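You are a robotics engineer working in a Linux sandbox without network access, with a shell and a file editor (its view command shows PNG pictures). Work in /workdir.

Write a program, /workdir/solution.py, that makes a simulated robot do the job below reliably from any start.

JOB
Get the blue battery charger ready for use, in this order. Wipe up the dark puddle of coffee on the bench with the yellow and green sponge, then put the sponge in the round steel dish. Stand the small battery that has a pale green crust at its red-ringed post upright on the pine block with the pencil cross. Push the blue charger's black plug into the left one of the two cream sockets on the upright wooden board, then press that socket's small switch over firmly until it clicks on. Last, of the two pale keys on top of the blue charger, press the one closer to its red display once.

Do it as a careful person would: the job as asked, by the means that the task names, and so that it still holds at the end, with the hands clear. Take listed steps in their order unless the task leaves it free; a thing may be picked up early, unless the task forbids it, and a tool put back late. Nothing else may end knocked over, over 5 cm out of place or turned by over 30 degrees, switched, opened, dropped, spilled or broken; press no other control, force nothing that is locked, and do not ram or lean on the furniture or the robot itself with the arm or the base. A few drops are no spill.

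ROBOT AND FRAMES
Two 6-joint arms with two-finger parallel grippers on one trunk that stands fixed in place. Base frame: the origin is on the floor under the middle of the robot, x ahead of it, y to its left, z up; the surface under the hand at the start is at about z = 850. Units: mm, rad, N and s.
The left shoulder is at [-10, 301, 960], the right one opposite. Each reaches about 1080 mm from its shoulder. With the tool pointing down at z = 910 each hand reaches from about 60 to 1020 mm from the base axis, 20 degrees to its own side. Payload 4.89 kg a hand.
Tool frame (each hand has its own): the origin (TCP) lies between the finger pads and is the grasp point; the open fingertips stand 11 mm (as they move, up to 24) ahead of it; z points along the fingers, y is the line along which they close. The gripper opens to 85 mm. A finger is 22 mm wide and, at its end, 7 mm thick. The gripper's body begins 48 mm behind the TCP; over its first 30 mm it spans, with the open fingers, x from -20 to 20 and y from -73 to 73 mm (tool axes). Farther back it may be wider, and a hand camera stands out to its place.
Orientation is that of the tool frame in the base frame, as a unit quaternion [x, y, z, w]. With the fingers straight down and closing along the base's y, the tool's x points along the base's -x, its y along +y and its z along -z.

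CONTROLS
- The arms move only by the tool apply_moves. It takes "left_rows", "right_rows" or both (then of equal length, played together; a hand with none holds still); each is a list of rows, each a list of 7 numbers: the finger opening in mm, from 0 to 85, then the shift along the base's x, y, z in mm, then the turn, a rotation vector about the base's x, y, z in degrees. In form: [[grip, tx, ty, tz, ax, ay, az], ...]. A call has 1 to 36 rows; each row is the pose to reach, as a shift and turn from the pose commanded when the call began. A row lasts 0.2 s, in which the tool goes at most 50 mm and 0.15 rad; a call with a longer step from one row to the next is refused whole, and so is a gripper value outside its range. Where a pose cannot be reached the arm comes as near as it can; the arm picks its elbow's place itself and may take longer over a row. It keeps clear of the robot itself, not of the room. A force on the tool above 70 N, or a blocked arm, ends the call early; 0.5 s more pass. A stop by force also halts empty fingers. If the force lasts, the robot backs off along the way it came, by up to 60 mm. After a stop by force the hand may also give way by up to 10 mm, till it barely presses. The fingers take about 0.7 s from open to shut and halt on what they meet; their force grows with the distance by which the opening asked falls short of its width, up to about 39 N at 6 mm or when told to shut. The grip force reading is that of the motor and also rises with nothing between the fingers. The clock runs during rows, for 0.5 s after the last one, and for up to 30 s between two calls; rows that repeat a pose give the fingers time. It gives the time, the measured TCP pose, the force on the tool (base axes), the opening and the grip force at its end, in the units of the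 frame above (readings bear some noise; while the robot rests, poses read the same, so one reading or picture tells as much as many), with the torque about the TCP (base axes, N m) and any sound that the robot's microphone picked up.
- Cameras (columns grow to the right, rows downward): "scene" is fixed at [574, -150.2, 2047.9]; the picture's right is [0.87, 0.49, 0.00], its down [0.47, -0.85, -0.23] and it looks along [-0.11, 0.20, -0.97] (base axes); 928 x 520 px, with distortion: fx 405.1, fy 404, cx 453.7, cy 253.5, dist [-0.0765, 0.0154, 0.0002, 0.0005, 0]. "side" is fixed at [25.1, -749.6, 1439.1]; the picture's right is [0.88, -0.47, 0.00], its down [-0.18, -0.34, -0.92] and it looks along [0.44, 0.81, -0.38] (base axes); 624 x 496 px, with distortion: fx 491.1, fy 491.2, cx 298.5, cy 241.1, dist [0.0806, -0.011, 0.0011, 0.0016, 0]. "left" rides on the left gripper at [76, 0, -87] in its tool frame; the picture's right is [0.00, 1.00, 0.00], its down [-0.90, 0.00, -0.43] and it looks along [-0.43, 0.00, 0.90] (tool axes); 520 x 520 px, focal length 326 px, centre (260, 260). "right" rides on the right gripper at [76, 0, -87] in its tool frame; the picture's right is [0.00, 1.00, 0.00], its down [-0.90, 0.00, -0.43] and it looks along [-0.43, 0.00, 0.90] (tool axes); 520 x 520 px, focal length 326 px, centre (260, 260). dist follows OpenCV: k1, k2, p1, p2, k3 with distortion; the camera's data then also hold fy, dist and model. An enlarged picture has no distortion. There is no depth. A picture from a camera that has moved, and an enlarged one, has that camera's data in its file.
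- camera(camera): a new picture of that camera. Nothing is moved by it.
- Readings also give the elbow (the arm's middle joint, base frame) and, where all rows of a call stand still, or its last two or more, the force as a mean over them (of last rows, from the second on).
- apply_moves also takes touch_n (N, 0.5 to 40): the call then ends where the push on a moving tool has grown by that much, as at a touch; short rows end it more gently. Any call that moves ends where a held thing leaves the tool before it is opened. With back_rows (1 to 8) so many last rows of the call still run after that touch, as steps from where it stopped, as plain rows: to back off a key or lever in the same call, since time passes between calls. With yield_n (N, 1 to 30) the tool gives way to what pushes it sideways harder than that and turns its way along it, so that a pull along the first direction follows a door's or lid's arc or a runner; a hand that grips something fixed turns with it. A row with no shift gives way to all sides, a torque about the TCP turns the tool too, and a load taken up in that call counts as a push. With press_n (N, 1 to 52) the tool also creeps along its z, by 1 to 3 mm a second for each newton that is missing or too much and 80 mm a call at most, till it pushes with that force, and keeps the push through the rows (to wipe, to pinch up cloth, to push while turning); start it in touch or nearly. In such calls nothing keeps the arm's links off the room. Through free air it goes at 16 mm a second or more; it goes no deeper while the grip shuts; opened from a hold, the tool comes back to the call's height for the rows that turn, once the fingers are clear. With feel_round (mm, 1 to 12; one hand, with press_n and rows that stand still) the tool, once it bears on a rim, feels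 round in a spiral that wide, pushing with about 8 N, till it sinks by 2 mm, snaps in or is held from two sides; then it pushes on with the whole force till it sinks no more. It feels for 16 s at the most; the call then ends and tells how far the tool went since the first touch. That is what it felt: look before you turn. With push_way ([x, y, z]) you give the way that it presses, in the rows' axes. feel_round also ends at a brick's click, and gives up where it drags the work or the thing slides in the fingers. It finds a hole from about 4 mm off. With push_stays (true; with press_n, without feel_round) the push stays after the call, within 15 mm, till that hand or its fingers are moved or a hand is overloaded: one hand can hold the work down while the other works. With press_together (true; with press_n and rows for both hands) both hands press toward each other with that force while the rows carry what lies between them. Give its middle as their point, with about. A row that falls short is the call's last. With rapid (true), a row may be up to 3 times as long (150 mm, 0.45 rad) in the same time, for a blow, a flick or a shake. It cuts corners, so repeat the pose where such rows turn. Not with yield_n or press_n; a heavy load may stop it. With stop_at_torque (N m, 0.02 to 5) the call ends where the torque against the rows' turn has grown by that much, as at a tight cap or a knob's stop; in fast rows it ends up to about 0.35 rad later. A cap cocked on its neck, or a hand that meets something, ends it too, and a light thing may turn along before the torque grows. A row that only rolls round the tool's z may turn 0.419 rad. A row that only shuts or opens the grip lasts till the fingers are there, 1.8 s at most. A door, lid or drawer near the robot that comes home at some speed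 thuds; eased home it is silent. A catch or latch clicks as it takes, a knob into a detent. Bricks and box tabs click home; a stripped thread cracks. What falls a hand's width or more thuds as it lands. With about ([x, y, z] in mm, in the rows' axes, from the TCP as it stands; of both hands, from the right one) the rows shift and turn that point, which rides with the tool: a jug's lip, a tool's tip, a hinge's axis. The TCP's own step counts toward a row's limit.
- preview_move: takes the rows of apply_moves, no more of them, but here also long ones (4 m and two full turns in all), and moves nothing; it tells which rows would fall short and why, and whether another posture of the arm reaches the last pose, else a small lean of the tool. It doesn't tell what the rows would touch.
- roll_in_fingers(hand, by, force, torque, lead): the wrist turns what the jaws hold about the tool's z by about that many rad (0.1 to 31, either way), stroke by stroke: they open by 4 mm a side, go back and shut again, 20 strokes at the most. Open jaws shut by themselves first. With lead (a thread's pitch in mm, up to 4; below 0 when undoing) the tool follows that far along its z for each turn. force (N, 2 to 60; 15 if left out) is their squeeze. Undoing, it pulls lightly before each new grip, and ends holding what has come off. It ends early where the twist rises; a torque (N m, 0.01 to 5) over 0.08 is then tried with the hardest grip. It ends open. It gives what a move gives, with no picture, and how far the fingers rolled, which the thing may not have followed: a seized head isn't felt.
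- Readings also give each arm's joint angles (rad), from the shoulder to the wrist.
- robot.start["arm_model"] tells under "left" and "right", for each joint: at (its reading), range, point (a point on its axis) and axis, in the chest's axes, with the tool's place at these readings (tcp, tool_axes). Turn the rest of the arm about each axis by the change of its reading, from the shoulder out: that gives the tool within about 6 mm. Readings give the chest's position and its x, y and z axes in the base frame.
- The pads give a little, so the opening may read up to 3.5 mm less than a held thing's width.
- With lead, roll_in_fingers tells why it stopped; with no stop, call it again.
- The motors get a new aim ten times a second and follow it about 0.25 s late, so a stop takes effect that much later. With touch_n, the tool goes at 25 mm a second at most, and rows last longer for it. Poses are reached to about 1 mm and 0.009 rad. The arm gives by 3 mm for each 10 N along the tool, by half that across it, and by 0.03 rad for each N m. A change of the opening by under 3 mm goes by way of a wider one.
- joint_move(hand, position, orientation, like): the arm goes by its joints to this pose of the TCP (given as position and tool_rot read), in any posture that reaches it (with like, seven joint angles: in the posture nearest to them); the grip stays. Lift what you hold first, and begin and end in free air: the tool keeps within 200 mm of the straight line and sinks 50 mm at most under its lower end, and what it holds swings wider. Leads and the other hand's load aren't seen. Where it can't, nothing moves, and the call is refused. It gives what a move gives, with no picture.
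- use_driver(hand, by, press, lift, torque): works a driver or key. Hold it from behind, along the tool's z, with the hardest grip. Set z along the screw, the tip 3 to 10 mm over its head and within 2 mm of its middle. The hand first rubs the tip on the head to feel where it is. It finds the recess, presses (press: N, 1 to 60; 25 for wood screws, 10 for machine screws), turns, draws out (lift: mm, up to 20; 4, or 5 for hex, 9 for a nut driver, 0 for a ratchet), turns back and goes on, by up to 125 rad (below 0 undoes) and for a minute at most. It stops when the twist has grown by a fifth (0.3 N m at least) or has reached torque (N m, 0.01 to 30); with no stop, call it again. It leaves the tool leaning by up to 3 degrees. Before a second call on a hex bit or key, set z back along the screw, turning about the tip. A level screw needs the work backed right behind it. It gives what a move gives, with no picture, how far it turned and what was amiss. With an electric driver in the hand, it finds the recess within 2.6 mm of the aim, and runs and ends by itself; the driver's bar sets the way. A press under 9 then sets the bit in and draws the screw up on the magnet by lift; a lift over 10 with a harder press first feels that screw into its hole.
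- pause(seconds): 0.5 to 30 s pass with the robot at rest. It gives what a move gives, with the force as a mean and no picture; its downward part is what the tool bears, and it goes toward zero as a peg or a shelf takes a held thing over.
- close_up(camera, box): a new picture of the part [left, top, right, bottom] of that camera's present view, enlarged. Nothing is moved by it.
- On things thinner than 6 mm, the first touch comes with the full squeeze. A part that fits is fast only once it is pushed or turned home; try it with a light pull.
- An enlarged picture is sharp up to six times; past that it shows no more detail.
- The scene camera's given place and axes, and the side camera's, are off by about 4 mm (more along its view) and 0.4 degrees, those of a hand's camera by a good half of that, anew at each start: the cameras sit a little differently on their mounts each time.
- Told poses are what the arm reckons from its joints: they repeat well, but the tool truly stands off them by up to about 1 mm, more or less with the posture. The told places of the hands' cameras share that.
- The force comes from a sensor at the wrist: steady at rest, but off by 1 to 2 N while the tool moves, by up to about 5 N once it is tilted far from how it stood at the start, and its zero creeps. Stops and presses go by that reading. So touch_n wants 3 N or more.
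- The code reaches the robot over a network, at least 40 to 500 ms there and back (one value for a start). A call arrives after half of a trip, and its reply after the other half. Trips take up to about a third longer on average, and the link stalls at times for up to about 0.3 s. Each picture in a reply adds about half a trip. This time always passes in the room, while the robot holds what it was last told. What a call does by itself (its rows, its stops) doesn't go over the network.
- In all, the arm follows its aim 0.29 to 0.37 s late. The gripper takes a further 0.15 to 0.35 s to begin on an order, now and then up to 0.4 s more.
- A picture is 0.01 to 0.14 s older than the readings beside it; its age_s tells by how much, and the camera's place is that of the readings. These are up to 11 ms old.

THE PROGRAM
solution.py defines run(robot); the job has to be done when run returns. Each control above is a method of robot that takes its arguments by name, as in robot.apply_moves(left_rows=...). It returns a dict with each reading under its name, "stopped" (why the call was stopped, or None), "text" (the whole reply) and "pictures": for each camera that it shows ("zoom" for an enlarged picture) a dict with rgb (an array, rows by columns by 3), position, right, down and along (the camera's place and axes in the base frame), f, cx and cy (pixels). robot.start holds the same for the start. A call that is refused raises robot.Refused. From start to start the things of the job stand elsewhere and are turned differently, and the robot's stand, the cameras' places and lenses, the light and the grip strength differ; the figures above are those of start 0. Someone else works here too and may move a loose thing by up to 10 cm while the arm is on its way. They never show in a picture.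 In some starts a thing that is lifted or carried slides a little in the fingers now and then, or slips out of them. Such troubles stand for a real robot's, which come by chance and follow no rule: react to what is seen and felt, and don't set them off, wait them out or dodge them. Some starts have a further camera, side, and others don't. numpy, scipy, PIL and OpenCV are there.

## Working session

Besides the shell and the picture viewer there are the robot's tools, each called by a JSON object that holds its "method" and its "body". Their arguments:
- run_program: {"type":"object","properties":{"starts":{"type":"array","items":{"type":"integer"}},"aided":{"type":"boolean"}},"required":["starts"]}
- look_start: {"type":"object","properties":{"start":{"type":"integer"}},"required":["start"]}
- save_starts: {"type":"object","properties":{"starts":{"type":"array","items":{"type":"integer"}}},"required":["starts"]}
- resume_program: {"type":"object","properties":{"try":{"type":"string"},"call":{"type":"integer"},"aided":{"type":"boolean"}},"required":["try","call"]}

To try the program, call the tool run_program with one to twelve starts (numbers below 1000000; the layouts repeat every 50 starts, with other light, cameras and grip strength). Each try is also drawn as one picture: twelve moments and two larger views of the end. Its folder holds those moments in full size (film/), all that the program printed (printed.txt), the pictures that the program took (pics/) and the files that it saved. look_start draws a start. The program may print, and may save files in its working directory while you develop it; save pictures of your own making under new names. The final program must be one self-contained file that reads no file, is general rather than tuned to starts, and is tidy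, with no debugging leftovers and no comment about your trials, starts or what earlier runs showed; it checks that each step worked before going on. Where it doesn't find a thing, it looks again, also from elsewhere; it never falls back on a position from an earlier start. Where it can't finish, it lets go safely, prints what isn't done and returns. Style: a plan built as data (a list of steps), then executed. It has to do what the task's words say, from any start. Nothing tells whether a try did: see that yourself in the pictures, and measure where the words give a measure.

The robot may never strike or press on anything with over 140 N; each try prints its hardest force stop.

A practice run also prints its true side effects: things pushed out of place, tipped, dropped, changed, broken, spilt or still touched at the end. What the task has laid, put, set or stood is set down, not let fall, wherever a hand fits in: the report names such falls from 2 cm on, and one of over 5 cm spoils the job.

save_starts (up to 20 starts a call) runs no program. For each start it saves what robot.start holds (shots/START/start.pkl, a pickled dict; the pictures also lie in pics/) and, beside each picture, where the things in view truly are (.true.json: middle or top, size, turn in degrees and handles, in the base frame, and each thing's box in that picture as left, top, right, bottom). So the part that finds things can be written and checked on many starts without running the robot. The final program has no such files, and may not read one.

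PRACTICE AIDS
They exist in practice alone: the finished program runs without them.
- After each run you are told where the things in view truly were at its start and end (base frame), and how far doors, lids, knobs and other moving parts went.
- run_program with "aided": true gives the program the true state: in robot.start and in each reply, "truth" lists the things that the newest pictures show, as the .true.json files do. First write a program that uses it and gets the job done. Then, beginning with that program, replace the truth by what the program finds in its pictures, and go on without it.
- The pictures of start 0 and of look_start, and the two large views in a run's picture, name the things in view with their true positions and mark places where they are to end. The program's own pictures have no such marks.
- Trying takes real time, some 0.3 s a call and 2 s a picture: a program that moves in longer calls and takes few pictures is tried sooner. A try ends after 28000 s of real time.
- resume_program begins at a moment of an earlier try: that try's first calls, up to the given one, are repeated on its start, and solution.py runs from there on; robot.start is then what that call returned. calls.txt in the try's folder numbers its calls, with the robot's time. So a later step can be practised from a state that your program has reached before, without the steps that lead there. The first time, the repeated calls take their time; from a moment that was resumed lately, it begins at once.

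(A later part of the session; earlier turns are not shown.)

```bash
cd /workdir && ls && wc -l src/* && cat build.sh && cat src/i_power.py
```

```text
__pycache__
build.sh
dat.py
dev.py
ex1.py
ex2.py
ex3.py
ex4.py
exp1.py
lib.py
lib0.py
mont.py
pics
pics.py
resume.py
runs
shots
show_truth.py
solution.py
src
start0
t1.py
t10.py
t11.py
t12.py
t2.py
t3.py
t4.py
t5.py
t6.py
t7.py
t8.py
t9.py
t_kin.py
v
   237 src/a_core.py
   220 src/b_view.py
   217 src/c_find.py
   157 src/d_plug.py
   115 src/e_fixed.py
   166 src/f_room.py
   247 src/g_job.py
   202 src/h_steps.py
   379 src/i_power.py
    37 src/z_run.py
  1977 total
#!/bin/bash
# usage: build.sh [extra dev files]
cd /workdir; cat src/[a-z]_*.py "$@" > solution.py; python3 -m py_compile solution.py && wc -l solution.py


# ---------------------------------------------------------------- the plug, the switch and the key

PINS_DOWN = np.diag([1.0, -1.0, -1.0])
PLUG_BALLS = np.array([(0, 0, -12.7, 20), (0, 0, 8, 14), (28, 0, -12.7, 8)], float)
BODY_WIDTH, SLEEVE_WIDTH = 35.5, 11.0
BODY_OPENING, SLEEVE_OPENING = 54.0, 32.0
PLUG_LOOKOUTS = ((-120, 210), (-120, 30), (-120, 370), (-280, 120), (-280, 330), (0, 240))      # from the socket


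def body_grasp(lean, spin, flip, beyond):
    """Tool pose in the plug's frame: across its body from behind, leaning away from the sleeve, the tips beyond its face."""
    tips = Pose([4, 0, beyond - 11 * math.sin(math.radians(lean))], turn("y", lean) @ turn("z", flip))
    return Pose(R=turn("z", spin)) @ tips.backed(tip_reach(BODY_WIDTH))


def sleeve_grasp(lean, roll, flip):
    """Tool pose in the plug's frame: across the sleeve, leaning toward the lead."""
    along = 20.5 + 8 * math.sin(math.radians(lean)) + 11 * math.cos(math.radians(lean))
    R = turn("x", roll) @ turn("y", -lean) @ turn("z", flip)
    return Pose(PLUG_MIDDLE + [along, 0, 0], R).backed(tip_reach(SLEEVE_WIDTH) - 8)


BODY_GRASPS = [(0.3 * abs(lean - 40) + 0.25 * abs(spin) + 2 * (3.5 - beyond), body_grasp(lean, spin, flip, beyond))
               for beyond in (3.5, 0.0) for lean in (40, 33, 48, 55) for spin in (0, 15, -15, 30, -30) for flip in (0, 180)]


def slant_of(pose):
    return angle_between(pose.R[:, 2], -UP)


def hands_gap(left, right):
    """The gap between both hands at a hand-over, their fingers counting as a little thinner."""
    def balls(pose, opening):
        return placed(pose, np.vstack([finger_balls(opening) - [0, 0, 0, 4], HAND_BALLS]))
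    return ball_gap(balls(left, SLEEVE_OPENING), balls(right, BODY_OPENING))


class Job(Chores):
    """The plug, the switch and the key."""

    socket_measured = plug_left_in = plug_home = key_pressed = False
    keys = first_shown = None
    key_tried = 0

    def view_along(self, hand, point, way, radius, distance=250.0):
        """An enlarged view of a point, from the free place that looks most nearly along a way."""
        def direction(angles):
            return turn("z", angles[0]) @ turn("y", -angles[1]) @ -UP
        angles = sorted(((azimuth, slant) for azimuth in range(-150, 151, 15) for slant in (10, 23, 36, 48, 60, 72, 82)),
                        key=lambda pair: angle_between(direction(pair), way))
        poses = (camera_pose(point, *pair, distance + further) for pair in angles for further in (0, 70))
        self.room.travel_to_any(hand, (pose for pose in poses if self.room.in_sight(pose, point, ("plug", "sockets"))), 22.0)
        return close_picture(self.rig, hand, point, radius)

    def measure_socket(self):
        """Finds the left socket's slots from two places, and makes sure that its neighbour is on its right."""
        for distance in (210, 260, 320):
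            rough, views = self.known["sockets"], [[], []]
            for side in (55, -55):
                pose = camera_pose(rough.p + [0, side, -10], 0, 72, distance)
                self.make_way("right", pose)
                self.room.travel("right", pose)
                views[0].append(close_picture(self.rig, "right", rough.p, 55))
                views[1].append(picture(self.rig, "right"))
            slots = [find_slots(view, rough) for view in views[0]]
            pair = find_sockets(views[1][1], (rough.p, 130))
            if pair and all(point is not None for point in slots):
                point, miss = crossing(views[0], slots)
                if miss < 1.5 and np.linalg.norm(point - pair[1].p) < 40:
                    self.known["sockets"], self.socket_measured = Pose(point, FACING), True
                    return
            self.search(["sockets"])
        raise Trouble("could not make out the socket's slots")

    def measure_lying_plug(self):
        """The full pose of the plug on the bench, looked for before the sockets first and then farther afield."""
        socket, refuted = self.known["sockets"].p, []
        places = [self.known.pop("plug").p] if "plug" in self.known else []
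        for place in places + [socket + [x, y, 0] for x, y in PLUG_LOOKOUTS]:
            try:
                self.room.travel_to_any("right", hovering([*place[:2], BENCH], 270))
            except Trouble:
                continue
            sightings = find_plugs(self.look("right"), (place, 190))
            for _, near in sorted(sightings, key=lambda found: found[0] * (-1.0 if found[1][0] < socket[0] else -0.6))[:2]:
                if any(np.linalg.norm(near - other) < 25 for other in refuted):
                    continue
                self.known["plug"] = Pose(near - 9 * UP, DOWN)
                try:
                    views = [self.view_along("right", near, vec(*way), 62) for way in ((0.3, 1, -1), (1, 0, -1.2), (0.3, -1, -1))]
                    self.known["plug"], score = PlugFit(views).best(plug_guesses(views, near))
                except Trouble:
                    score = 0.0
                if score > 0.56:
                    return self.known["plug"]
                refuted.append(near)
                del self.known["plug"]
        raise Trouble("could not find the plug")

    def plug_shift(self, hand, plug, blockers=()):
        """How far, across the line of sight, the plug shows from where it should be; None if it is not there."""
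        fit = PlugFit([close_picture(self.rig, hand, plug(PLUG_MIDDLE), 60)], blockers, [3.0])
        seen, offsets = fit.refine(plug, (4.0, 3.0, 2.0, 1.5, 1.0))
        across = fit.views[0].axes[:2]
        shift = (offsets[0, :2] + across @ (seen(PLUG_MIDDLE) - plug(PLUG_MIDDLE))) @ across
        return shift if fit.match(seen, offsets)[0] > 0.4 else None

    def measure_held_plug(self, hand):
        """Measures how the plug sits in a hand, with that hand's camera and two views from the other's."""
        name, inside, width = self.held[hand]
        tool = self.rig.pose(hand)
        plug = tool @ inside
        middle = plug(vec(4, 0, -6))
        if hand == "right":
            ways = [vec(1, -0.9, -0.15), vec(0.55, -1, -0.15), vec(0, -1, -0.4)]
            views = [self.view_along("left", middle + [14, 0, 0], way, 60) for way in ways]
        else:
            views = [self.view_along("right", middle, way, 48) for way in (vec(1, 0.15, -0.5), vec(0.1, 1, -0.75))]
        views.append(close_picture(self.rig, hand, middle, 48))
        self.check_hold(hand)
        pivot = tool(vec(0, 0, tip_reach(width) - 8))
        about = Pose(pivot, tool.R)
        guesses = [about @ Pose(R=turn("y", angle)) @ about.inv() @ plug for angle in (0, 12, -12, 25, -25)]
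        if hand == "left":
            guesses += [guess @ Pose(PLUG_MIDDLE, turn("x", roll)) @ Pose(-PLUG_MIDDLE)
                        for guess in guesses[:3] for roll in (20, -20, 45, -45)]
        fit = PlugFit(views, finger_parts(tool, width), [2.0] * (len(views) - 1) + [0.4])
        plug, score = fit.best(guesses)
        if score < 0.5:
            plug, score = fit.best([guess.shifted(shift) for guess in guesses[:5] for shift in np.r_[7 * tool.R.T[::2], -7 * tool.R.T[::2]]])
        if score < 0.45:
            raise Trouble(f"could not make out how the plug sits in the {hand} hand")
        inside = tool.inv() @ plug
        self.held[hand], self.load[hand] = (name, inside, width), (name, placed(inside, PLUG_BALLS))
        for view, offset in zip(views, fit.offsets):
            view.at -= offset[:2] @ view.axes[:2]
        return plug, views

    def slots_by_plug(self, views):
        """The socket's frame, set right by views whose errors the plug in them has shown."""
        socket = self.known["sockets"]
        weight, pull = np.diag(vec(1.5, 0.6, 1.2) ** -2), np.zeros(3)
        for view in views:
            point = find_slots(view, socket)
            if point is not None and np.linalg.norm(point - socket.p) < 9:
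                ray = unit(point - view.at)
                across = (np.eye(3) - np.outer(ray, ray)) / 0.35 ** 2
                weight, pull = weight + across, pull + across @ (point - socket.p)
        return socket.shifted(np.linalg.solve(weight, pull))

    def fits_socket(self, grasp):
        """Whether a hand that holds the plug like this can bring it nearly home."""
        home = self.known["sockets"].backed(6) @ grasp
        body = self.room.body("right", home, BODY_OPENING)
        return (body is not None and self.room.things_gap(body[1], ("plug",)) > 6
                and self.room.things_gap(body[0], ("plug",)) > -2
                and self.room.gap("right", self.known["sockets"].backed(80) @ grasp, ("plug", "arm"), BODY_WIDTH) > 10)

    def approach_gap(self, hand, pose, opening, ignore=("plug", "arm")):
        return min(self.room.gap(hand, pose.backed(back), ignore, opening) for back in (0, 35, 75))

    def direct_grasp(self, plug):
        """A grasp of the lying plug with which the right hand can also push it in, or None."""
        options = []
        for cost, grasp in BODY_GRASPS:
            pose = plug @ grasp
            if slant_of(pose) < 58 and self.approach_gap("right", pose, BODY_OPENING) > 10 and self.fits_socket(grasp):
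                arm, home = self.rig.arms["right"], self.known["sockets"] @ grasp
                swing = abs(arm.solve(pose)["yaw"] - arm.solve(home)["yaw"])
                if swing < 215:
                    options.append((cost + 0.06 * swing + 0.1 * slant_of(pose), len(options), grasp))
        return min(options)[2] if options else None

    def lifting_grasp(self, plug):
        """A grasp of the lying plug's sleeve, for the left hand, that leaves room for the right one."""
        partners = [grasp for cost, grasp in BODY_GRASPS if cost < 5 and self.fits_socket(grasp)]
        options = []
        for lean in (40, 30, 20, 10):
            for roll in range(-180, 180, 15):
                for flip in (0, 180):
                    grasp = sleeve_grasp(lean, roll, flip)
                    pose = plug @ grasp
                    if slant_of(pose) < 50:
                        gap = self.approach_gap("left", pose, SLEEVE_OPENING)
                        room = max(hands_gap(grasp, partner) for partner in partners) if gap > 5 else 0
                        meeting = self.meeting(grasp, pose, partners) if room > 9 else None
                        if meeting:
                            options.append((min(gap, 14) + min(room, 14) - 0.1 * slant_of(pose) - 0.05 * meeting[0]
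                                            - 0.2 * abs(pose.R[2, 1]) * 57, len(options), grasp))
        if not options:
            raise Trouble("neither hand can get at the plug")
        return max(options)[2]

    def meeting(self, grasp, now, partners):
        """Where the left hand, which holds the plug by a grasp, can offer it to the right: (cost, its pose), or None."""
        partners = [partner for partner in partners if hands_gap(grasp, partner) > 9][:4]
        arm, options = self.rig.arms["left"], []
        yaw = arm.solve(now)["yaw"]
        for way in range(30, 181, 30):
            for pitch in (-20, 0, 20):
                for roll in range(-100, 101, 20):
                    R = turn("z", way) @ turn("y", pitch) @ turn("x", roll) @ PINS_DOWN
                    for partner in partners:
                        slants = [slant_of(Pose(R=R @ held.R)) for held in (grasp, partner)]
                        if max(slants) < 62:
                            options.append((sum(slants) + max(slants) + 0.3 * abs(way - 100), len(options), R, partner))
        found = []
        for cost, _, R, partner in sorted(options)[:60]:
            for place in ((-85, 235, 25), (-70, 290, 70)):
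                plug = Pose(self.known["sockets"].p + place, R)
                left, right = plug @ grasp, plug @ partner
                if (self.room.gap("left", left, ("plug", "arm"), SLEEVE_WIDTH) > 20
                        and self.approach_gap("right", right, BODY_OPENING) > 20
                        and ball_gap(self.room.body("left", left)[1], self.room.body("right", right)[1]) > 12):
                    found.append((cost + 0.5 * abs(arm.solve(left)["yaw"] - yaw), len(found), left))
                    break
            if len(found) == 4:
                break
        return min(found)[::2] if found else None

    def grasp_plug(self, hand, plug, grasp, opening, widths, blockers=()):
        """Brings the fingers round the plug, with a last look at it on the way, and shuts them."""
        self.room.travel(hand, (plug @ grasp).backed(75), ignore=("plug",))
        shift = self.plug_shift(hand, plug, blockers)
        if shift is None or np.linalg.norm(shift) > 7:
            raise Trouble("the plug is no longer where it was")
        self.known["plug"] = plug = plug.shifted(shift)
        self.rig.set_grip(hand, opening)
        self.rig.move(hand, (plug @ grasp).backed(38), mm=15)
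        if self.rig.feel(hand, plug @ grasp, 6.0) and np.linalg.norm(self.rig.pose(hand).p - (plug @ grasp).p) > 4:
            self.rig.move(hand, (plug @ grasp).backed(75), mm=15)
            raise Trouble("the fingers met something on their way round the plug")
        self.close_on(hand, "plug", 0, widths, PLUG_BALLS)

    def take_plug(self):
        self.park("left")
        plug = self.measure_lying_plug()
        grasp = self.direct_grasp(plug)
        if grasp is not None:
            hand = "right"
            self.grasp_plug(hand, plug, grasp, BODY_OPENING, (31, 39))
        else:
            hand, grasp = "left", self.lifting_grasp(plug)
            self.park("right")
            self.grasp_plug(hand, plug, grasp, SLEEVE_OPENING, (6, 16))
        self.rise(hand, 135, pace=14.0)
        self.check_hold(hand)

    def hand_over(self):
        partners = [grasp for cost, grasp in sorted(BODY_GRASPS, key=lambda pair: pair[0]) if self.fits_socket(grasp)]
        for _ in range(3):
            meeting = self.meeting(self.held["left"][1].inv(), self.rig.pose("left"), partners)
            if meeting is None:
                break
            self.make_way("left", meeting[1])
            self.room.travel("left", meeting[1], mm=20, degrees=5)
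            plug, _ = self.measure_held_plug("left")
            left = self.rig.pose("left")
            for grasp in partners:
                pose = plug @ grasp
                if (hands_gap(left, pose) > 6 and self.approach_gap("right", pose, BODY_OPENING) > 12
                        and ball_gap(self.room.body("left", left)[1], self.room.body("right", pose)[1]) > 10):
                    self.grasp_plug("right", plug, grasp, BODY_OPENING, (31, 39), finger_parts(left, self.rig.opening("left")))
                    return
        raise Trouble("the hands cannot meet at the plug")

    def insert_plug(self):
        socket = self.known["sockets"]
        for _ in range(3):
            before = self.held["right"][1]
            stage = socket.backed(80) @ before.inv()
            self.make_way("right", stage)
            self.room.travel("right", stage, mm=20, degrees=5)
            self.measure_held_plug("right")
            if before.angle_to(self.held["right"][1]) < 7:
                break
        grasp = self.held["right"][1].inv()
        self.rig.move("right", socket.backed(45) @ grasp, mm=12, degrees=3)
        self.rig.move("right", socket.backed(PIN_LENGTH + 3) @ grasp, mm=8)
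        for newtons in (30.0, 42.0):
            self.rig.play("right", [self.rig.pose("right")] * 3, press_n=newtons, push_way=[1, 0, 0], feel_round=4.0)
            self.plug_home = self.rig.heard("snap")
            self.check_hold("right")
            if self.plug_home:
                break
            if socket.inv()((self.rig.pose("right") @ self.held["right"][1]).p)[2] < -8:
                self.rig.move("right", socket.backed(80) @ grasp, mm=10)
                raise Trouble("the pins did not find the slots")
        self.release("right", BODY_OPENING)
        self.plug_left_in = True
        self.rig.move("right", self.rig.pose("right").backed(70), mm=12)
        self.rig.set_grip("right", OPEN)

    def push_plug_home(self):
        """Presses on the back of the plug with the shut fingers."""
        back = Pose(self.known["sockets"](vec(-3, 0, -25)), turn("y", -60) @ DOWN).backed(tip_reach(0))
        self.room.travel("right", back.shifted([-45, 0, 0]))
        self.rig.set_grip("right", 0)
        self.rig.move("right", back.shifted([-22, 0, 0]), mm=10)
        touched = self.rig.feel("right", back.shifted([14, 0, 0]), 32.0, mm=2.0)
        self.rig.move("right", back.shifted([-45, 0, 0]), mm=15)
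        self.rig.set_grip("right", OPEN)
        return touched

    def plug_in(self):
        if not self.socket_measured:
            self.measure_socket()
        if not self.held and not self.plug_left_in:
            self.take_plug()
        if "left" in self.held:
            if "right" not in self.held:
                self.hand_over()
            self.release("left", SLEEVE_OPENING)
            self.rig.move("left", self.rig.pose("left").backed(90), mm=15)
            self.rig.set_grip("left", OPEN)
            self.park("left")
        if "right" in self.held:
            self.insert_plug()
        if not self.plug_home and not self.push_plug_home():
            self.plug_left_in = False
            raise Trouble("the plug did not stay in the socket")
        shift = self.plug_shift("right", self.known["sockets"])
        if not self.plug_home and (shift is None or np.linalg.norm(shift) > 4):
            raise Trouble("the plug is not home")

    def read_charger(self):
        """The two keys and the lit marks of the display, from a close look with the left hand."""
        for count in range(6):
            if count == 3:
                self.search(["charger"])
            display = self.known["charger"].p
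            self.room.travel_to_any("left", hovering(display + [10, -30, 0], 130 + 30 * (count % 3), (0, 50, -50)[count % 3]))
            view = close_picture(self.rig, "left", display, 120)
            keys, marks = find_keys(view, display), display_marks(view, display)
            if keys is not None and marks is not None:
                return keys, marks
        raise Trouble("could not make out the charger's keys and display")

    def switch_on(self):
        socket = self.known["sockets"]

        def tips_at(across, back=0.0):
            return Pose(socket(LEVER_PIVOT + [9, across, -19]), turn("y", -25) @ DOWN).backed(tip_reach(0) + back)
        self.park("left")
        self.room.travel("right", tips_at(30, 70))
        self.rig.set_grip("right", 0)
        self.rig.move("right", tips_at(30), mm=12)
        self.rig.feel("right", tips_at(-6), 25.0, mm=3.0)
        self.rig.move("right", tips_at(22), mm=10)
        self.rig.move("right", tips_at(22, 70), mm=20)
        self.rig.set_grip("right", OPEN)
        self.park("right")
        self.keys, self.first_shown = self.read_charger()
        if self.first_shown.sum() * MARK_MM ** 2 < 25:
            self.park("left")
            self.push_plug_home()
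            raise Trouble("the charger's display stays dark")

    def press_key(self):
        """Presses the key, unless a press has already been heard or has changed the display."""
        if not self.key_pressed and self.key_tried:
            self.keys, shown = self.read_charger()
            self.key_pressed = marks_differ(shown, self.first_shown)
        if self.key_pressed:
            return
        near, far = self.keys
        top = pointing_down(near, wrap(heading(near - far) - 90, 180)).backed(tip_reach(0))
        self.room.travel("left", top.backed(60))
        self.rig.set_grip("left", 0)
        self.rig.move("left", top.backed(9), mm=12)
        poses = [top.backed(back) for back in np.arange(7.5, -9, -1.5)] + [top.backed(0), top.backed(12), top.backed(25)]
        self.rig.play("left", poses, touch_n=7.0 + 4 * self.key_tried, back_rows=3)
        self.key_tried, self.key_pressed = self.key_tried + 1, self.rig.heard("click")
        self.rig.move("left", top.backed(90), mm=25)
        self.rig.set_grip("left", OPEN)
        if not marks_differ(self.read_charger()[1], self.first_shown) and not self.key_pressed:
            raise Trouble("the key did not click and the display is unchanged")
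```

```bash
cd /workdir && cat src/a_core.py src/f_room.py
```

```text
import math

import cv2
import numpy as np
from scipy import ndimage
from scipy.spatial.transform import Rotation

HANDS = ("left", "right")
OTHER = {"left": "right", "right": "left"}
UP = np.array([0.0, 0.0, 1.0])
DOWN = np.diag([-1.0, 1.0, -1.0])            # tool with its fingers straight down
CAMERA_AT = np.array([76.0, 0.0, -87.0])     # hand camera, tool frame
CAMERA_AXES = np.array([[0.0, 1.0, 0.0], [-0.9027, 0.0, -0.4302], [-0.4302, 0.0, 0.9027]])
CAMERA_F, CAMERA_PX = 325.8, 520
OPEN = 85.0


class Trouble(Exception):
    """A step did not work out and should be tried afresh."""


# ---------------------------------------------------------------- geometry

def vec(*values):
    return np.array(values, float)


def unit(v):
    return v / max(np.linalg.norm(v), 1e-9)


def turn(axis, degrees):
    """Rotation matrix about "x", "y" or "z"."""
    c, s = math.cos(math.radians(degrees)), math.sin(math.radians(degrees))
    return np.array({"x": [[1, 0, 0], [0, c, -s], [0, s, c]],
                     "y": [[c, 0, s], [0, 1, 0], [-s, 0, c]],
                     "z": [[c, -s, 0], [s, c, 0], [0, 0, 1]]}[axis], float)


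def wrap(degrees, period=360.0):
    return (degrees + period / 2) % period - period / 2


def heading(v):
    return math.degrees(math.atan2(v[1], v[0]))


def angle_between(a, b):
    return math.degrees(math.acos(np.clip(unit(a) @ unit(b), -1, 1)))


def ring(radius, count=48):
    angles = np.arange(count) * 2 * np.pi / count
    return radius * np.stack([np.cos(angles), np.sin(angles)], 1)


def corners(low, high):
    return np.array([[x, y, z] for x in (low[0], high[0]) for y in (low[1], high[1]) for z in (low[2], high[2])], float)


class Pose:
    """A frame: origin p (mm) and axes R."""

    def __init__(self, p=(0, 0, 0), R=None):
        self.p = np.array(p, float)
        self.R = np.eye(3) if R is None else np.array(R, float)

    def __matmul__(self, other):
        return Pose(self.p + self.R @ other.p, self.R @ other.R)

    def __call__(self, points):
        return np.asarray(points, float) @ self.R.T + self.p

    def inv(self):
        return Pose(-self.R.T @ self.p, self.R.T)

    def shifted(self, by):
        return Pose(self.p + by, self.R)

    def backed(self, mm):
        """The pose drawn back along its own z."""
        return self.shifted(-mm * self.R[:, 2])

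    def nudged(self, delta):
        """The pose shifted (mm) and turned (rad) about its origin, in outer axes."""
        return Pose(self.p + delta[:3], Rotation.from_rotvec(delta[3:6]).as_matrix() @ self.R)

    def angle_to(self, other):
        return math.degrees(math.acos(np.clip((np.trace(self.R.T @ other.R) - 1) / 2, -1, 1)))


def tip_reach(opening):
    """How far the fingertips stand ahead of the TCP at an opening."""
    return float(np.interp(opening, [0, 20, 40, 60, 75, 85], [24.0, 23.8, 22.2, 18.8, 14.7, 11.0]))


# ---------------------------------------------------------------- the arms

class Arm:
    """Closed-form kinematics of one arm in its elbow-up posture."""

    def __init__(self, start, hand):
        model = start["arm_model"][hand]
        point = np.array(model["point"]) + start["chest position"]
        tcp = np.array(model["tcp"]) + start["chest position"]
        across = np.array(model["axis"][1])
        self.side = 1.0 if hand == "right" else -1.0
        self.base = point[0]
        self.limits = np.degrees(np.delete(model["range"], 2, axis=0))
        self.upper = np.linalg.norm(np.cross(point[3] - point[1], across))
        self.fore = np.linalg.norm(np.cross(point[4] - point[3], across))
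        self.offset = (point[5] - point[0]) @ across
        self.wrist = (tcp - point[5]) @ (-self.side * np.array(model["axis"][5]))
        self.hand = (tcp - point[5]) @ np.array(model["tool_axes"])[2]

    def solve(self, pose):
        """Joint angles (degrees) and joint places for a tool pose; None if out of reach."""
        hub = pose.p - self.hand * pose.R[:, 2]
        radial = np.hypot(*(hub - self.base)[:2])
        if radial < abs(self.offset) + 20:
            return None
        swing = heading(hub - self.base) - math.degrees(math.asin(self.offset / radial))
        plane = turn("z", swing)
        m = plane.T @ pose.R @ DOWN
        pitch = math.degrees(math.atan2(m[0, 2], m[2, 2]))
        roll = -math.degrees(math.asin(np.clip(m[1, 2], -1, 1)))
        twist = math.degrees(math.atan2(m[1, 0], m[1, 1]))
        bend = hub - self.wrist * (plane @ turn("y", pitch))[:, 0]
        ahead, _, above = plane.T @ (bend - self.base)
        span = math.hypot(ahead, above)
        cosine = (span ** 2 - self.upper ** 2 - self.fore ** 2) / (2 * self.upper * self.fore)
        if abs(cosine) > 1:
            return None
        elbow = math.acos(cosine)
        lift = math.atan2(ahead, above) - math.atan2(self.fore * math.sin(elbow), self.upper + self.fore * cosine)
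        joints = vec(self.side * swing, math.degrees(lift), math.degrees(elbow), math.degrees(lift + elbow) - pitch,
                     90 - self.side * roll, -self.side * twist)
        knee = self.base + plane @ vec(self.upper * math.sin(lift), 0, self.upper * math.cos(lift))
        return {"joints": joints, "yaw": swing + twist, "elbow": knee, "hub": hub, "bend": bend,
                "forearm_end": bend - self.offset * plane[:, 1], "inward": self.side * plane[:, 1]}

    def reaches(self, pose, margin=4.0):
        """The solution if the pose is comfortably within the joints' ranges."""
        s = self.solve(pose)
        if s is None or abs(s["joints"][4] - 90) > 68 or s["joints"][2] < 15:
            return None
        inside = (s["joints"] > self.limits[:, 0] + margin) & (s["joints"] < self.limits[:, 1] - margin)
        return s if inside.all() else None

    def between(self, a, b):
        """Function from 0..1 to the poses of a straight move that turns the way the wrist allows."""
        parts = []
        for pose in (a, b):
            m = pose.R @ DOWN
            yaw = math.degrees(math.atan2(m[1, 0] - m[0, 1], m[0, 0] + m[1, 1]))
            s = self.solve(pose)
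            if s is not None:
                yaw = s["yaw"] + wrap(yaw - s["yaw"])
            parts.append(np.r_[pose.p, yaw, Rotation.from_matrix(m @ turn("z", -yaw)).as_rotvec()])
        if a.angle_to(b) < 8:
            parts[1][3] = parts[0][3] + wrap(parts[1][3] - parts[0][3])

        def at(t):
            x = parts[0] + t * (parts[1] - parts[0])
            return Pose(x[:3], Rotation.from_rotvec(x[4:]).as_matrix() @ turn("z", x[3]) @ DOWN)
        return at


class Rig:
    """The robot's controls, with the latest readings."""

    def __init__(self, robot):
        self.robot = robot
        self.now = robot.start
        self.arms = {hand: Arm(robot.start, hand) for hand in HANDS}
        self.grip = {hand: OPEN for hand in HANDS}
        self.camera_error = {hand: np.zeros(3) for hand in HANDS}

    def call(self, name, **arguments):
        reply = getattr(self.robot, name)(**arguments)
        if "left_position" in reply:
            self.now = reply
        return reply

    def pose(self, hand):
        return Pose(self.now[hand + "_position"], Rotation.from_quat(self.now[hand + "_tool_rot"]).as_matrix())

    def opening(self, hand):
        return self.now[hand + "_opening"]

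    def heard(self, sound):
        """Whether the latest call brought that sound."""
        return sound in str(self.now.get("heard"))

    def rows(self, hand, poses):
        here = self.pose(hand)
        return [[float(self.grip[hand]), *map(float, pose.p - here.p),
                 *map(float, Rotation.from_matrix(pose.R @ here.R.T).as_rotvec(degrees=True))] for pose in poses]

    def steps(self, hand, targets, mm, degrees):
        """Poses, one for each row, along straight moves through the targets."""
        poses, here = [], self.pose(hand)
        for target in targets:
            at = self.arms[hand].between(here, target)
            swept = sum(at(t / 8).angle_to(at((t + 1) / 8)) for t in range(8))
            count = max(1, math.ceil(np.linalg.norm(target.p - here.p) / mm), math.ceil(swept / degrees))
            marks = np.arange(1, count + 1) / count
            if count > 2:
                marks = np.r_[0.4 / count, marks[:-1], 1 - 0.3 / count, 1]
            poses += [at(t) for t in marks]
            here = target
        return poses

    def play(self, hand, poses, **options):
        """Plays the poses as rows; returns why that was stopped, or None."""
        for first in range(0, len(poses), 36):
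            stopped = self.call("apply_moves", **{hand + "_rows": self.rows(hand, poses[first:first + 36])}, **options)["stopped"]
            if stopped:
                return stopped
        return None

    def move(self, hand, *targets, mm=40.0, degrees=7.0):
        """A move through free air."""
        stopped = self.play(hand, self.steps(hand, targets, mm, degrees) + [targets[-1]])
        if stopped:
            raise Trouble(f"the {hand} hand was stopped on its way: {stopped}")
        if np.linalg.norm(self.pose(hand).p - targets[-1].p) > 12 or self.pose(hand).angle_to(targets[-1]) > 4:
            raise Trouble(f"the {hand} hand fell short of its aim")

    def feel(self, hand, target, newtons, mm=4.0):
        """A slow move that ends at a touch; tells whether there was one."""
        return self.play(hand, self.steps(hand, [target], mm, 2.0), touch_n=newtons) is not None

    def set_grip(self, hand, opening):
        self.grip[hand] = float(np.clip(opening, 0, OPEN))
        self.play(hand, [self.pose(hand)] * 3)
        return self.opening(hand)


# ---------------------------------------------------------------- keeping clear

REST = {"left": Pose([360, 440, 1260], DOWN), "right": Pose([340, -420, 1260], DOWN)}
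CLUTTER = 40.0          # height kept free above the bench for all but the fingers
HAND_BALLS = np.array([(0, y, -64, 21) for y in (-52, -26, 0, 26, 52)] + [(0, y, -88, 36) for y in (-10, 10)]
                      + [(0, 0, z, 40) for z in (-120, -150, -180, -210)] + [(0, 0, -242, 50), (0, 0, -275, 48)]
                      + [(-40, 0, -103, 26), (55, 0, -108, 16), (83, 0, -100, 23)], float)


def finger_balls(opening):
    """The fingers as balls (x, y, z, radius) in the tool frame."""
    tip, half = tip_reach(opening), opening / 2
    return np.array([ball for side in (-1, 1) for ball in
                     [(x, side * (half + 4 + lean), tip - back, 5 + lean) for x in (-6, 6)
                      for back, lean in ((5, 0), (15, 1), (26, 2), (37, 3))]
                     + [(0, side * (0.7 * half + 26), tip - 55, 15)]], float)


def placed(pose, balls):
    return np.c_[pose(balls[:, :3]), balls[:, 3]]


def box_balls(frame, size, radius):
    """Balls that fill a box hanging below its top face."""
    spans = [np.linspace(radius, extent - radius, max(1, math.ceil(extent / radius / 1.5))) for extent in size]
    points = np.stack(np.meshgrid(*spans), -1).reshape(-1, 3) - size * [0.5, 0.5, 1]
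    return np.c_[frame(points), np.full(len(points), radius)]


def link_balls(solution):
    chain = [solution[name] for name in ("hub", "bend", "forearm_end", "elbow")]
    return np.array([(*(a + t * (b - a)), 50) for a, b, count in zip(chain, chain[1:], (2, 2, 7))
                     for t in np.arange(1, count + 1) / count])


def ball_gap(a, b):
    return float((np.linalg.norm(a[:, None, :3] - b[None, :, :3], axis=2) - a[:, None, 3] - b[None, :, 3]).min())


def box_gaps(balls, frame, low, high):
    local = frame.inv()(balls[:, :3])
    outside = np.maximum(np.array(low) - local, local - np.array(high))
    return np.linalg.norm(np.maximum(outside, 0), axis=1) + np.minimum(outside.max(1), 0) - balls[:, 3]


def top_box(size):
    return -size * [0.5, 0.5, 1], size * [0.5, 0.5, 0]


# Boxes (low corner, high corner) that each thing fills, in its own frame.
SOLIDS = {
    "sponge": [top_box(SPONGE_SIZE)],
    "block": [top_box(BLOCK_SIZE)],
    "battery": [top_box(BATTERY_SIZE), ((-70, -16, 0), (70, 16, 17))],
    "dish": [((-a, -b, -DISH_HEIGHT), (a, b, 0)) for a, b in ((74, 30), (57, 57), (30, 74))],
    "plug": [((-20, -20, -27), (33, 20, 17))],
    "charger": [((-125, -125, -92), (95, 125, -2))],
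    "sockets": [((-92, -170, 34), (140, 70, 70)),           # the board
                ((-30, -130, 0), (30, 30, 36)),             # the round bosses
                ((-76, -138, 6), (-28, 38, 36)),            # the switch boxes
                ((-52, -112, -18), (-43, 14, 6)),           # the levers
                ((20, -340, -180), (140, -150, 60)),        # what stands to the right of them
                ((35, 70, 20), (140, 400, 300)),            # the leads to the left of them
                ((-600, -900, 300), (140, 1400, 600))],     # the back wall
}


class Room:
    """What is known of the things on the bench, and ways past them."""

    def __init__(self, rig):
        self.rig = rig
        self.known, self.stand = {}, {}
        self.load = {hand: None for hand in HANDS}       # (name, balls in the tool frame)

    def body(self, hand, pose, opening=None):
        """The fingers, and the rest of hand and arm, as balls; None where the arm cannot take the pose."""
        solution = self.rig.arms[hand].reaches(pose)
        if solution is None:
            return None
        fingers = placed(pose, finger_balls(self.rig.opening(hand) if opening is None else opening))
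        return fingers, np.vstack([placed(pose, HAND_BALLS), link_balls(solution)])

    def arm_balls(self, hand):
        """The whole arm as it stands."""
        if self.stand.get(hand, (None,))[0] is not self.rig.now:
            pose = self.rig.pose(hand)
            solution = self.rig.arms[hand].solve(pose)
            parts = [placed(pose, finger_balls(self.rig.opening(hand))), placed(pose, HAND_BALLS)]
            self.stand[hand] = (self.rig.now, np.vstack(parts + ([link_balls(solution)] if solution else [])))
        return self.stand[hand][1]

    def things_gap(self, balls, ignore=()):
        held = [load[0] for load in self.load.values() if load]
        return min([999.0] + [box_gaps(balls, self.known[name], *box).min() for name in self.known
                              if name not in ignore and name not in held for box in SOLIDS.get(name, ())])

    def gap(self, hand, pose, ignore=(), opening=None):
        """How far (mm) the arm in that pose stays from everything; very negative if it cannot get there."""
        body = self.body(hand, pose, opening)
        if body is None:
            return -999.0
        fingers, rest = body
        balls = np.vstack([fingers, rest] + ([placed(pose, self.load[hand][1])] if self.load[hand] else []))
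        gaps = [self.things_gap(balls, ignore), (balls[:, 2] - balls[:, 3]).min() - BENCH + 6,
                (rest[:, 2] - rest[:, 3]).min() - BENCH - CLUTTER + 10]
        if "arm" not in ignore:
            gaps.append(ball_gap(np.vstack([fingers, rest]), self.arm_balls(OTHER[hand])) - 5)
        return float(min(gaps))

    def way_gap(self, hand, poses, ignore=(), opening=None):
        """The least gap along straight moves through the poses."""
        least, arm = 999.0, self.rig.arms[hand]
        for a, b in zip(poses, poses[1:]):
            at = arm.between(a, b)
            swept = sum(at(t / 4).angle_to(at((t + 1) / 4)) for t in range(4))
            count, before = 2 + int(np.linalg.norm(b.p - a.p) / 20 + swept / 7), None
            for t in np.linspace(0, 1, count):
                solution = arm.solve(at(t))
                if solution is None or (before is not None and np.abs(solution["joints"] - before).max() > 45):
                    return -999.0
                before, least = solution["joints"], min(least, self.gap(hand, at(t), ignore, opening))
        return least

    def way(self, hand, here, target, ignore=(), margin=14.0):
        """Poses through which the hand gets from here to the target untouched, or None."""
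        ends = min(self.gap(hand, here, ignore), self.gap(hand, target, ignore))
        if self.gap(hand, target, ignore) < -3:
            return None
        need, top = min(margin, ends - 1.5), max(here.p[2], target.p[2])
        ways = [[]]
        for height in (top, top + 50, top + 120, top + 200):
            a, b = (Pose([*pose.p[:2], height], pose.R) for pose in (here, target))
            ways += [[a, b], [a, Pose(a.p, b.R), b], [a, Pose(b.p, a.R), b]]
        for home in (REST[hand], Pose([400, REST[hand].p[1] / 2, 1180], DOWN)):
            ways += [[home], [here.shifted(80 * UP), home, target.shifted(80 * UP)],
                     [here.backed(80), home, target.backed(80)]]
        for via in ways:
            if self.way_gap(hand, [here, *via, target], ignore) >= need:
                poses = [here, *via, target]
                return [b for a, b in zip(poses, poses[1:])
                        if b is target or np.linalg.norm(b.p - a.p) > 1 or a.angle_to(b) > 1]
        return None

    def travel(self, hand, target, ignore=(), margin=14.0, **pace):
        way = self.way(hand, self.rig.pose(hand), target, ignore, margin)
        if way is None:
            raise Trouble(f"the {hand} hand has no clear way")
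        self.rig.move(hand, *way, **pace)

    def travel_to_any(self, hand, targets, least=12.0, **pace):
        """Goes to the first of the poses that is free and can be got to; returns it."""
        for target in targets:
            if self.gap(hand, target) >= least:
                way = self.way(hand, self.rig.pose(hand), target)
                if way is not None:
                    self.rig.move(hand, *way, **pace)
                    return target
        raise Trouble(f"the {hand} hand has no room")

    def in_sight(self, pose, point, ignore=()):
        """Whether a hand in that pose has a free line from its camera to the point."""
        line = point + np.linspace(0.08, 1, 24)[:, None] * (pose(CAMERA_AT) - point)
        return self.things_gap(np.c_[line, np.full(24, 22.0)], ignore) > 0
```

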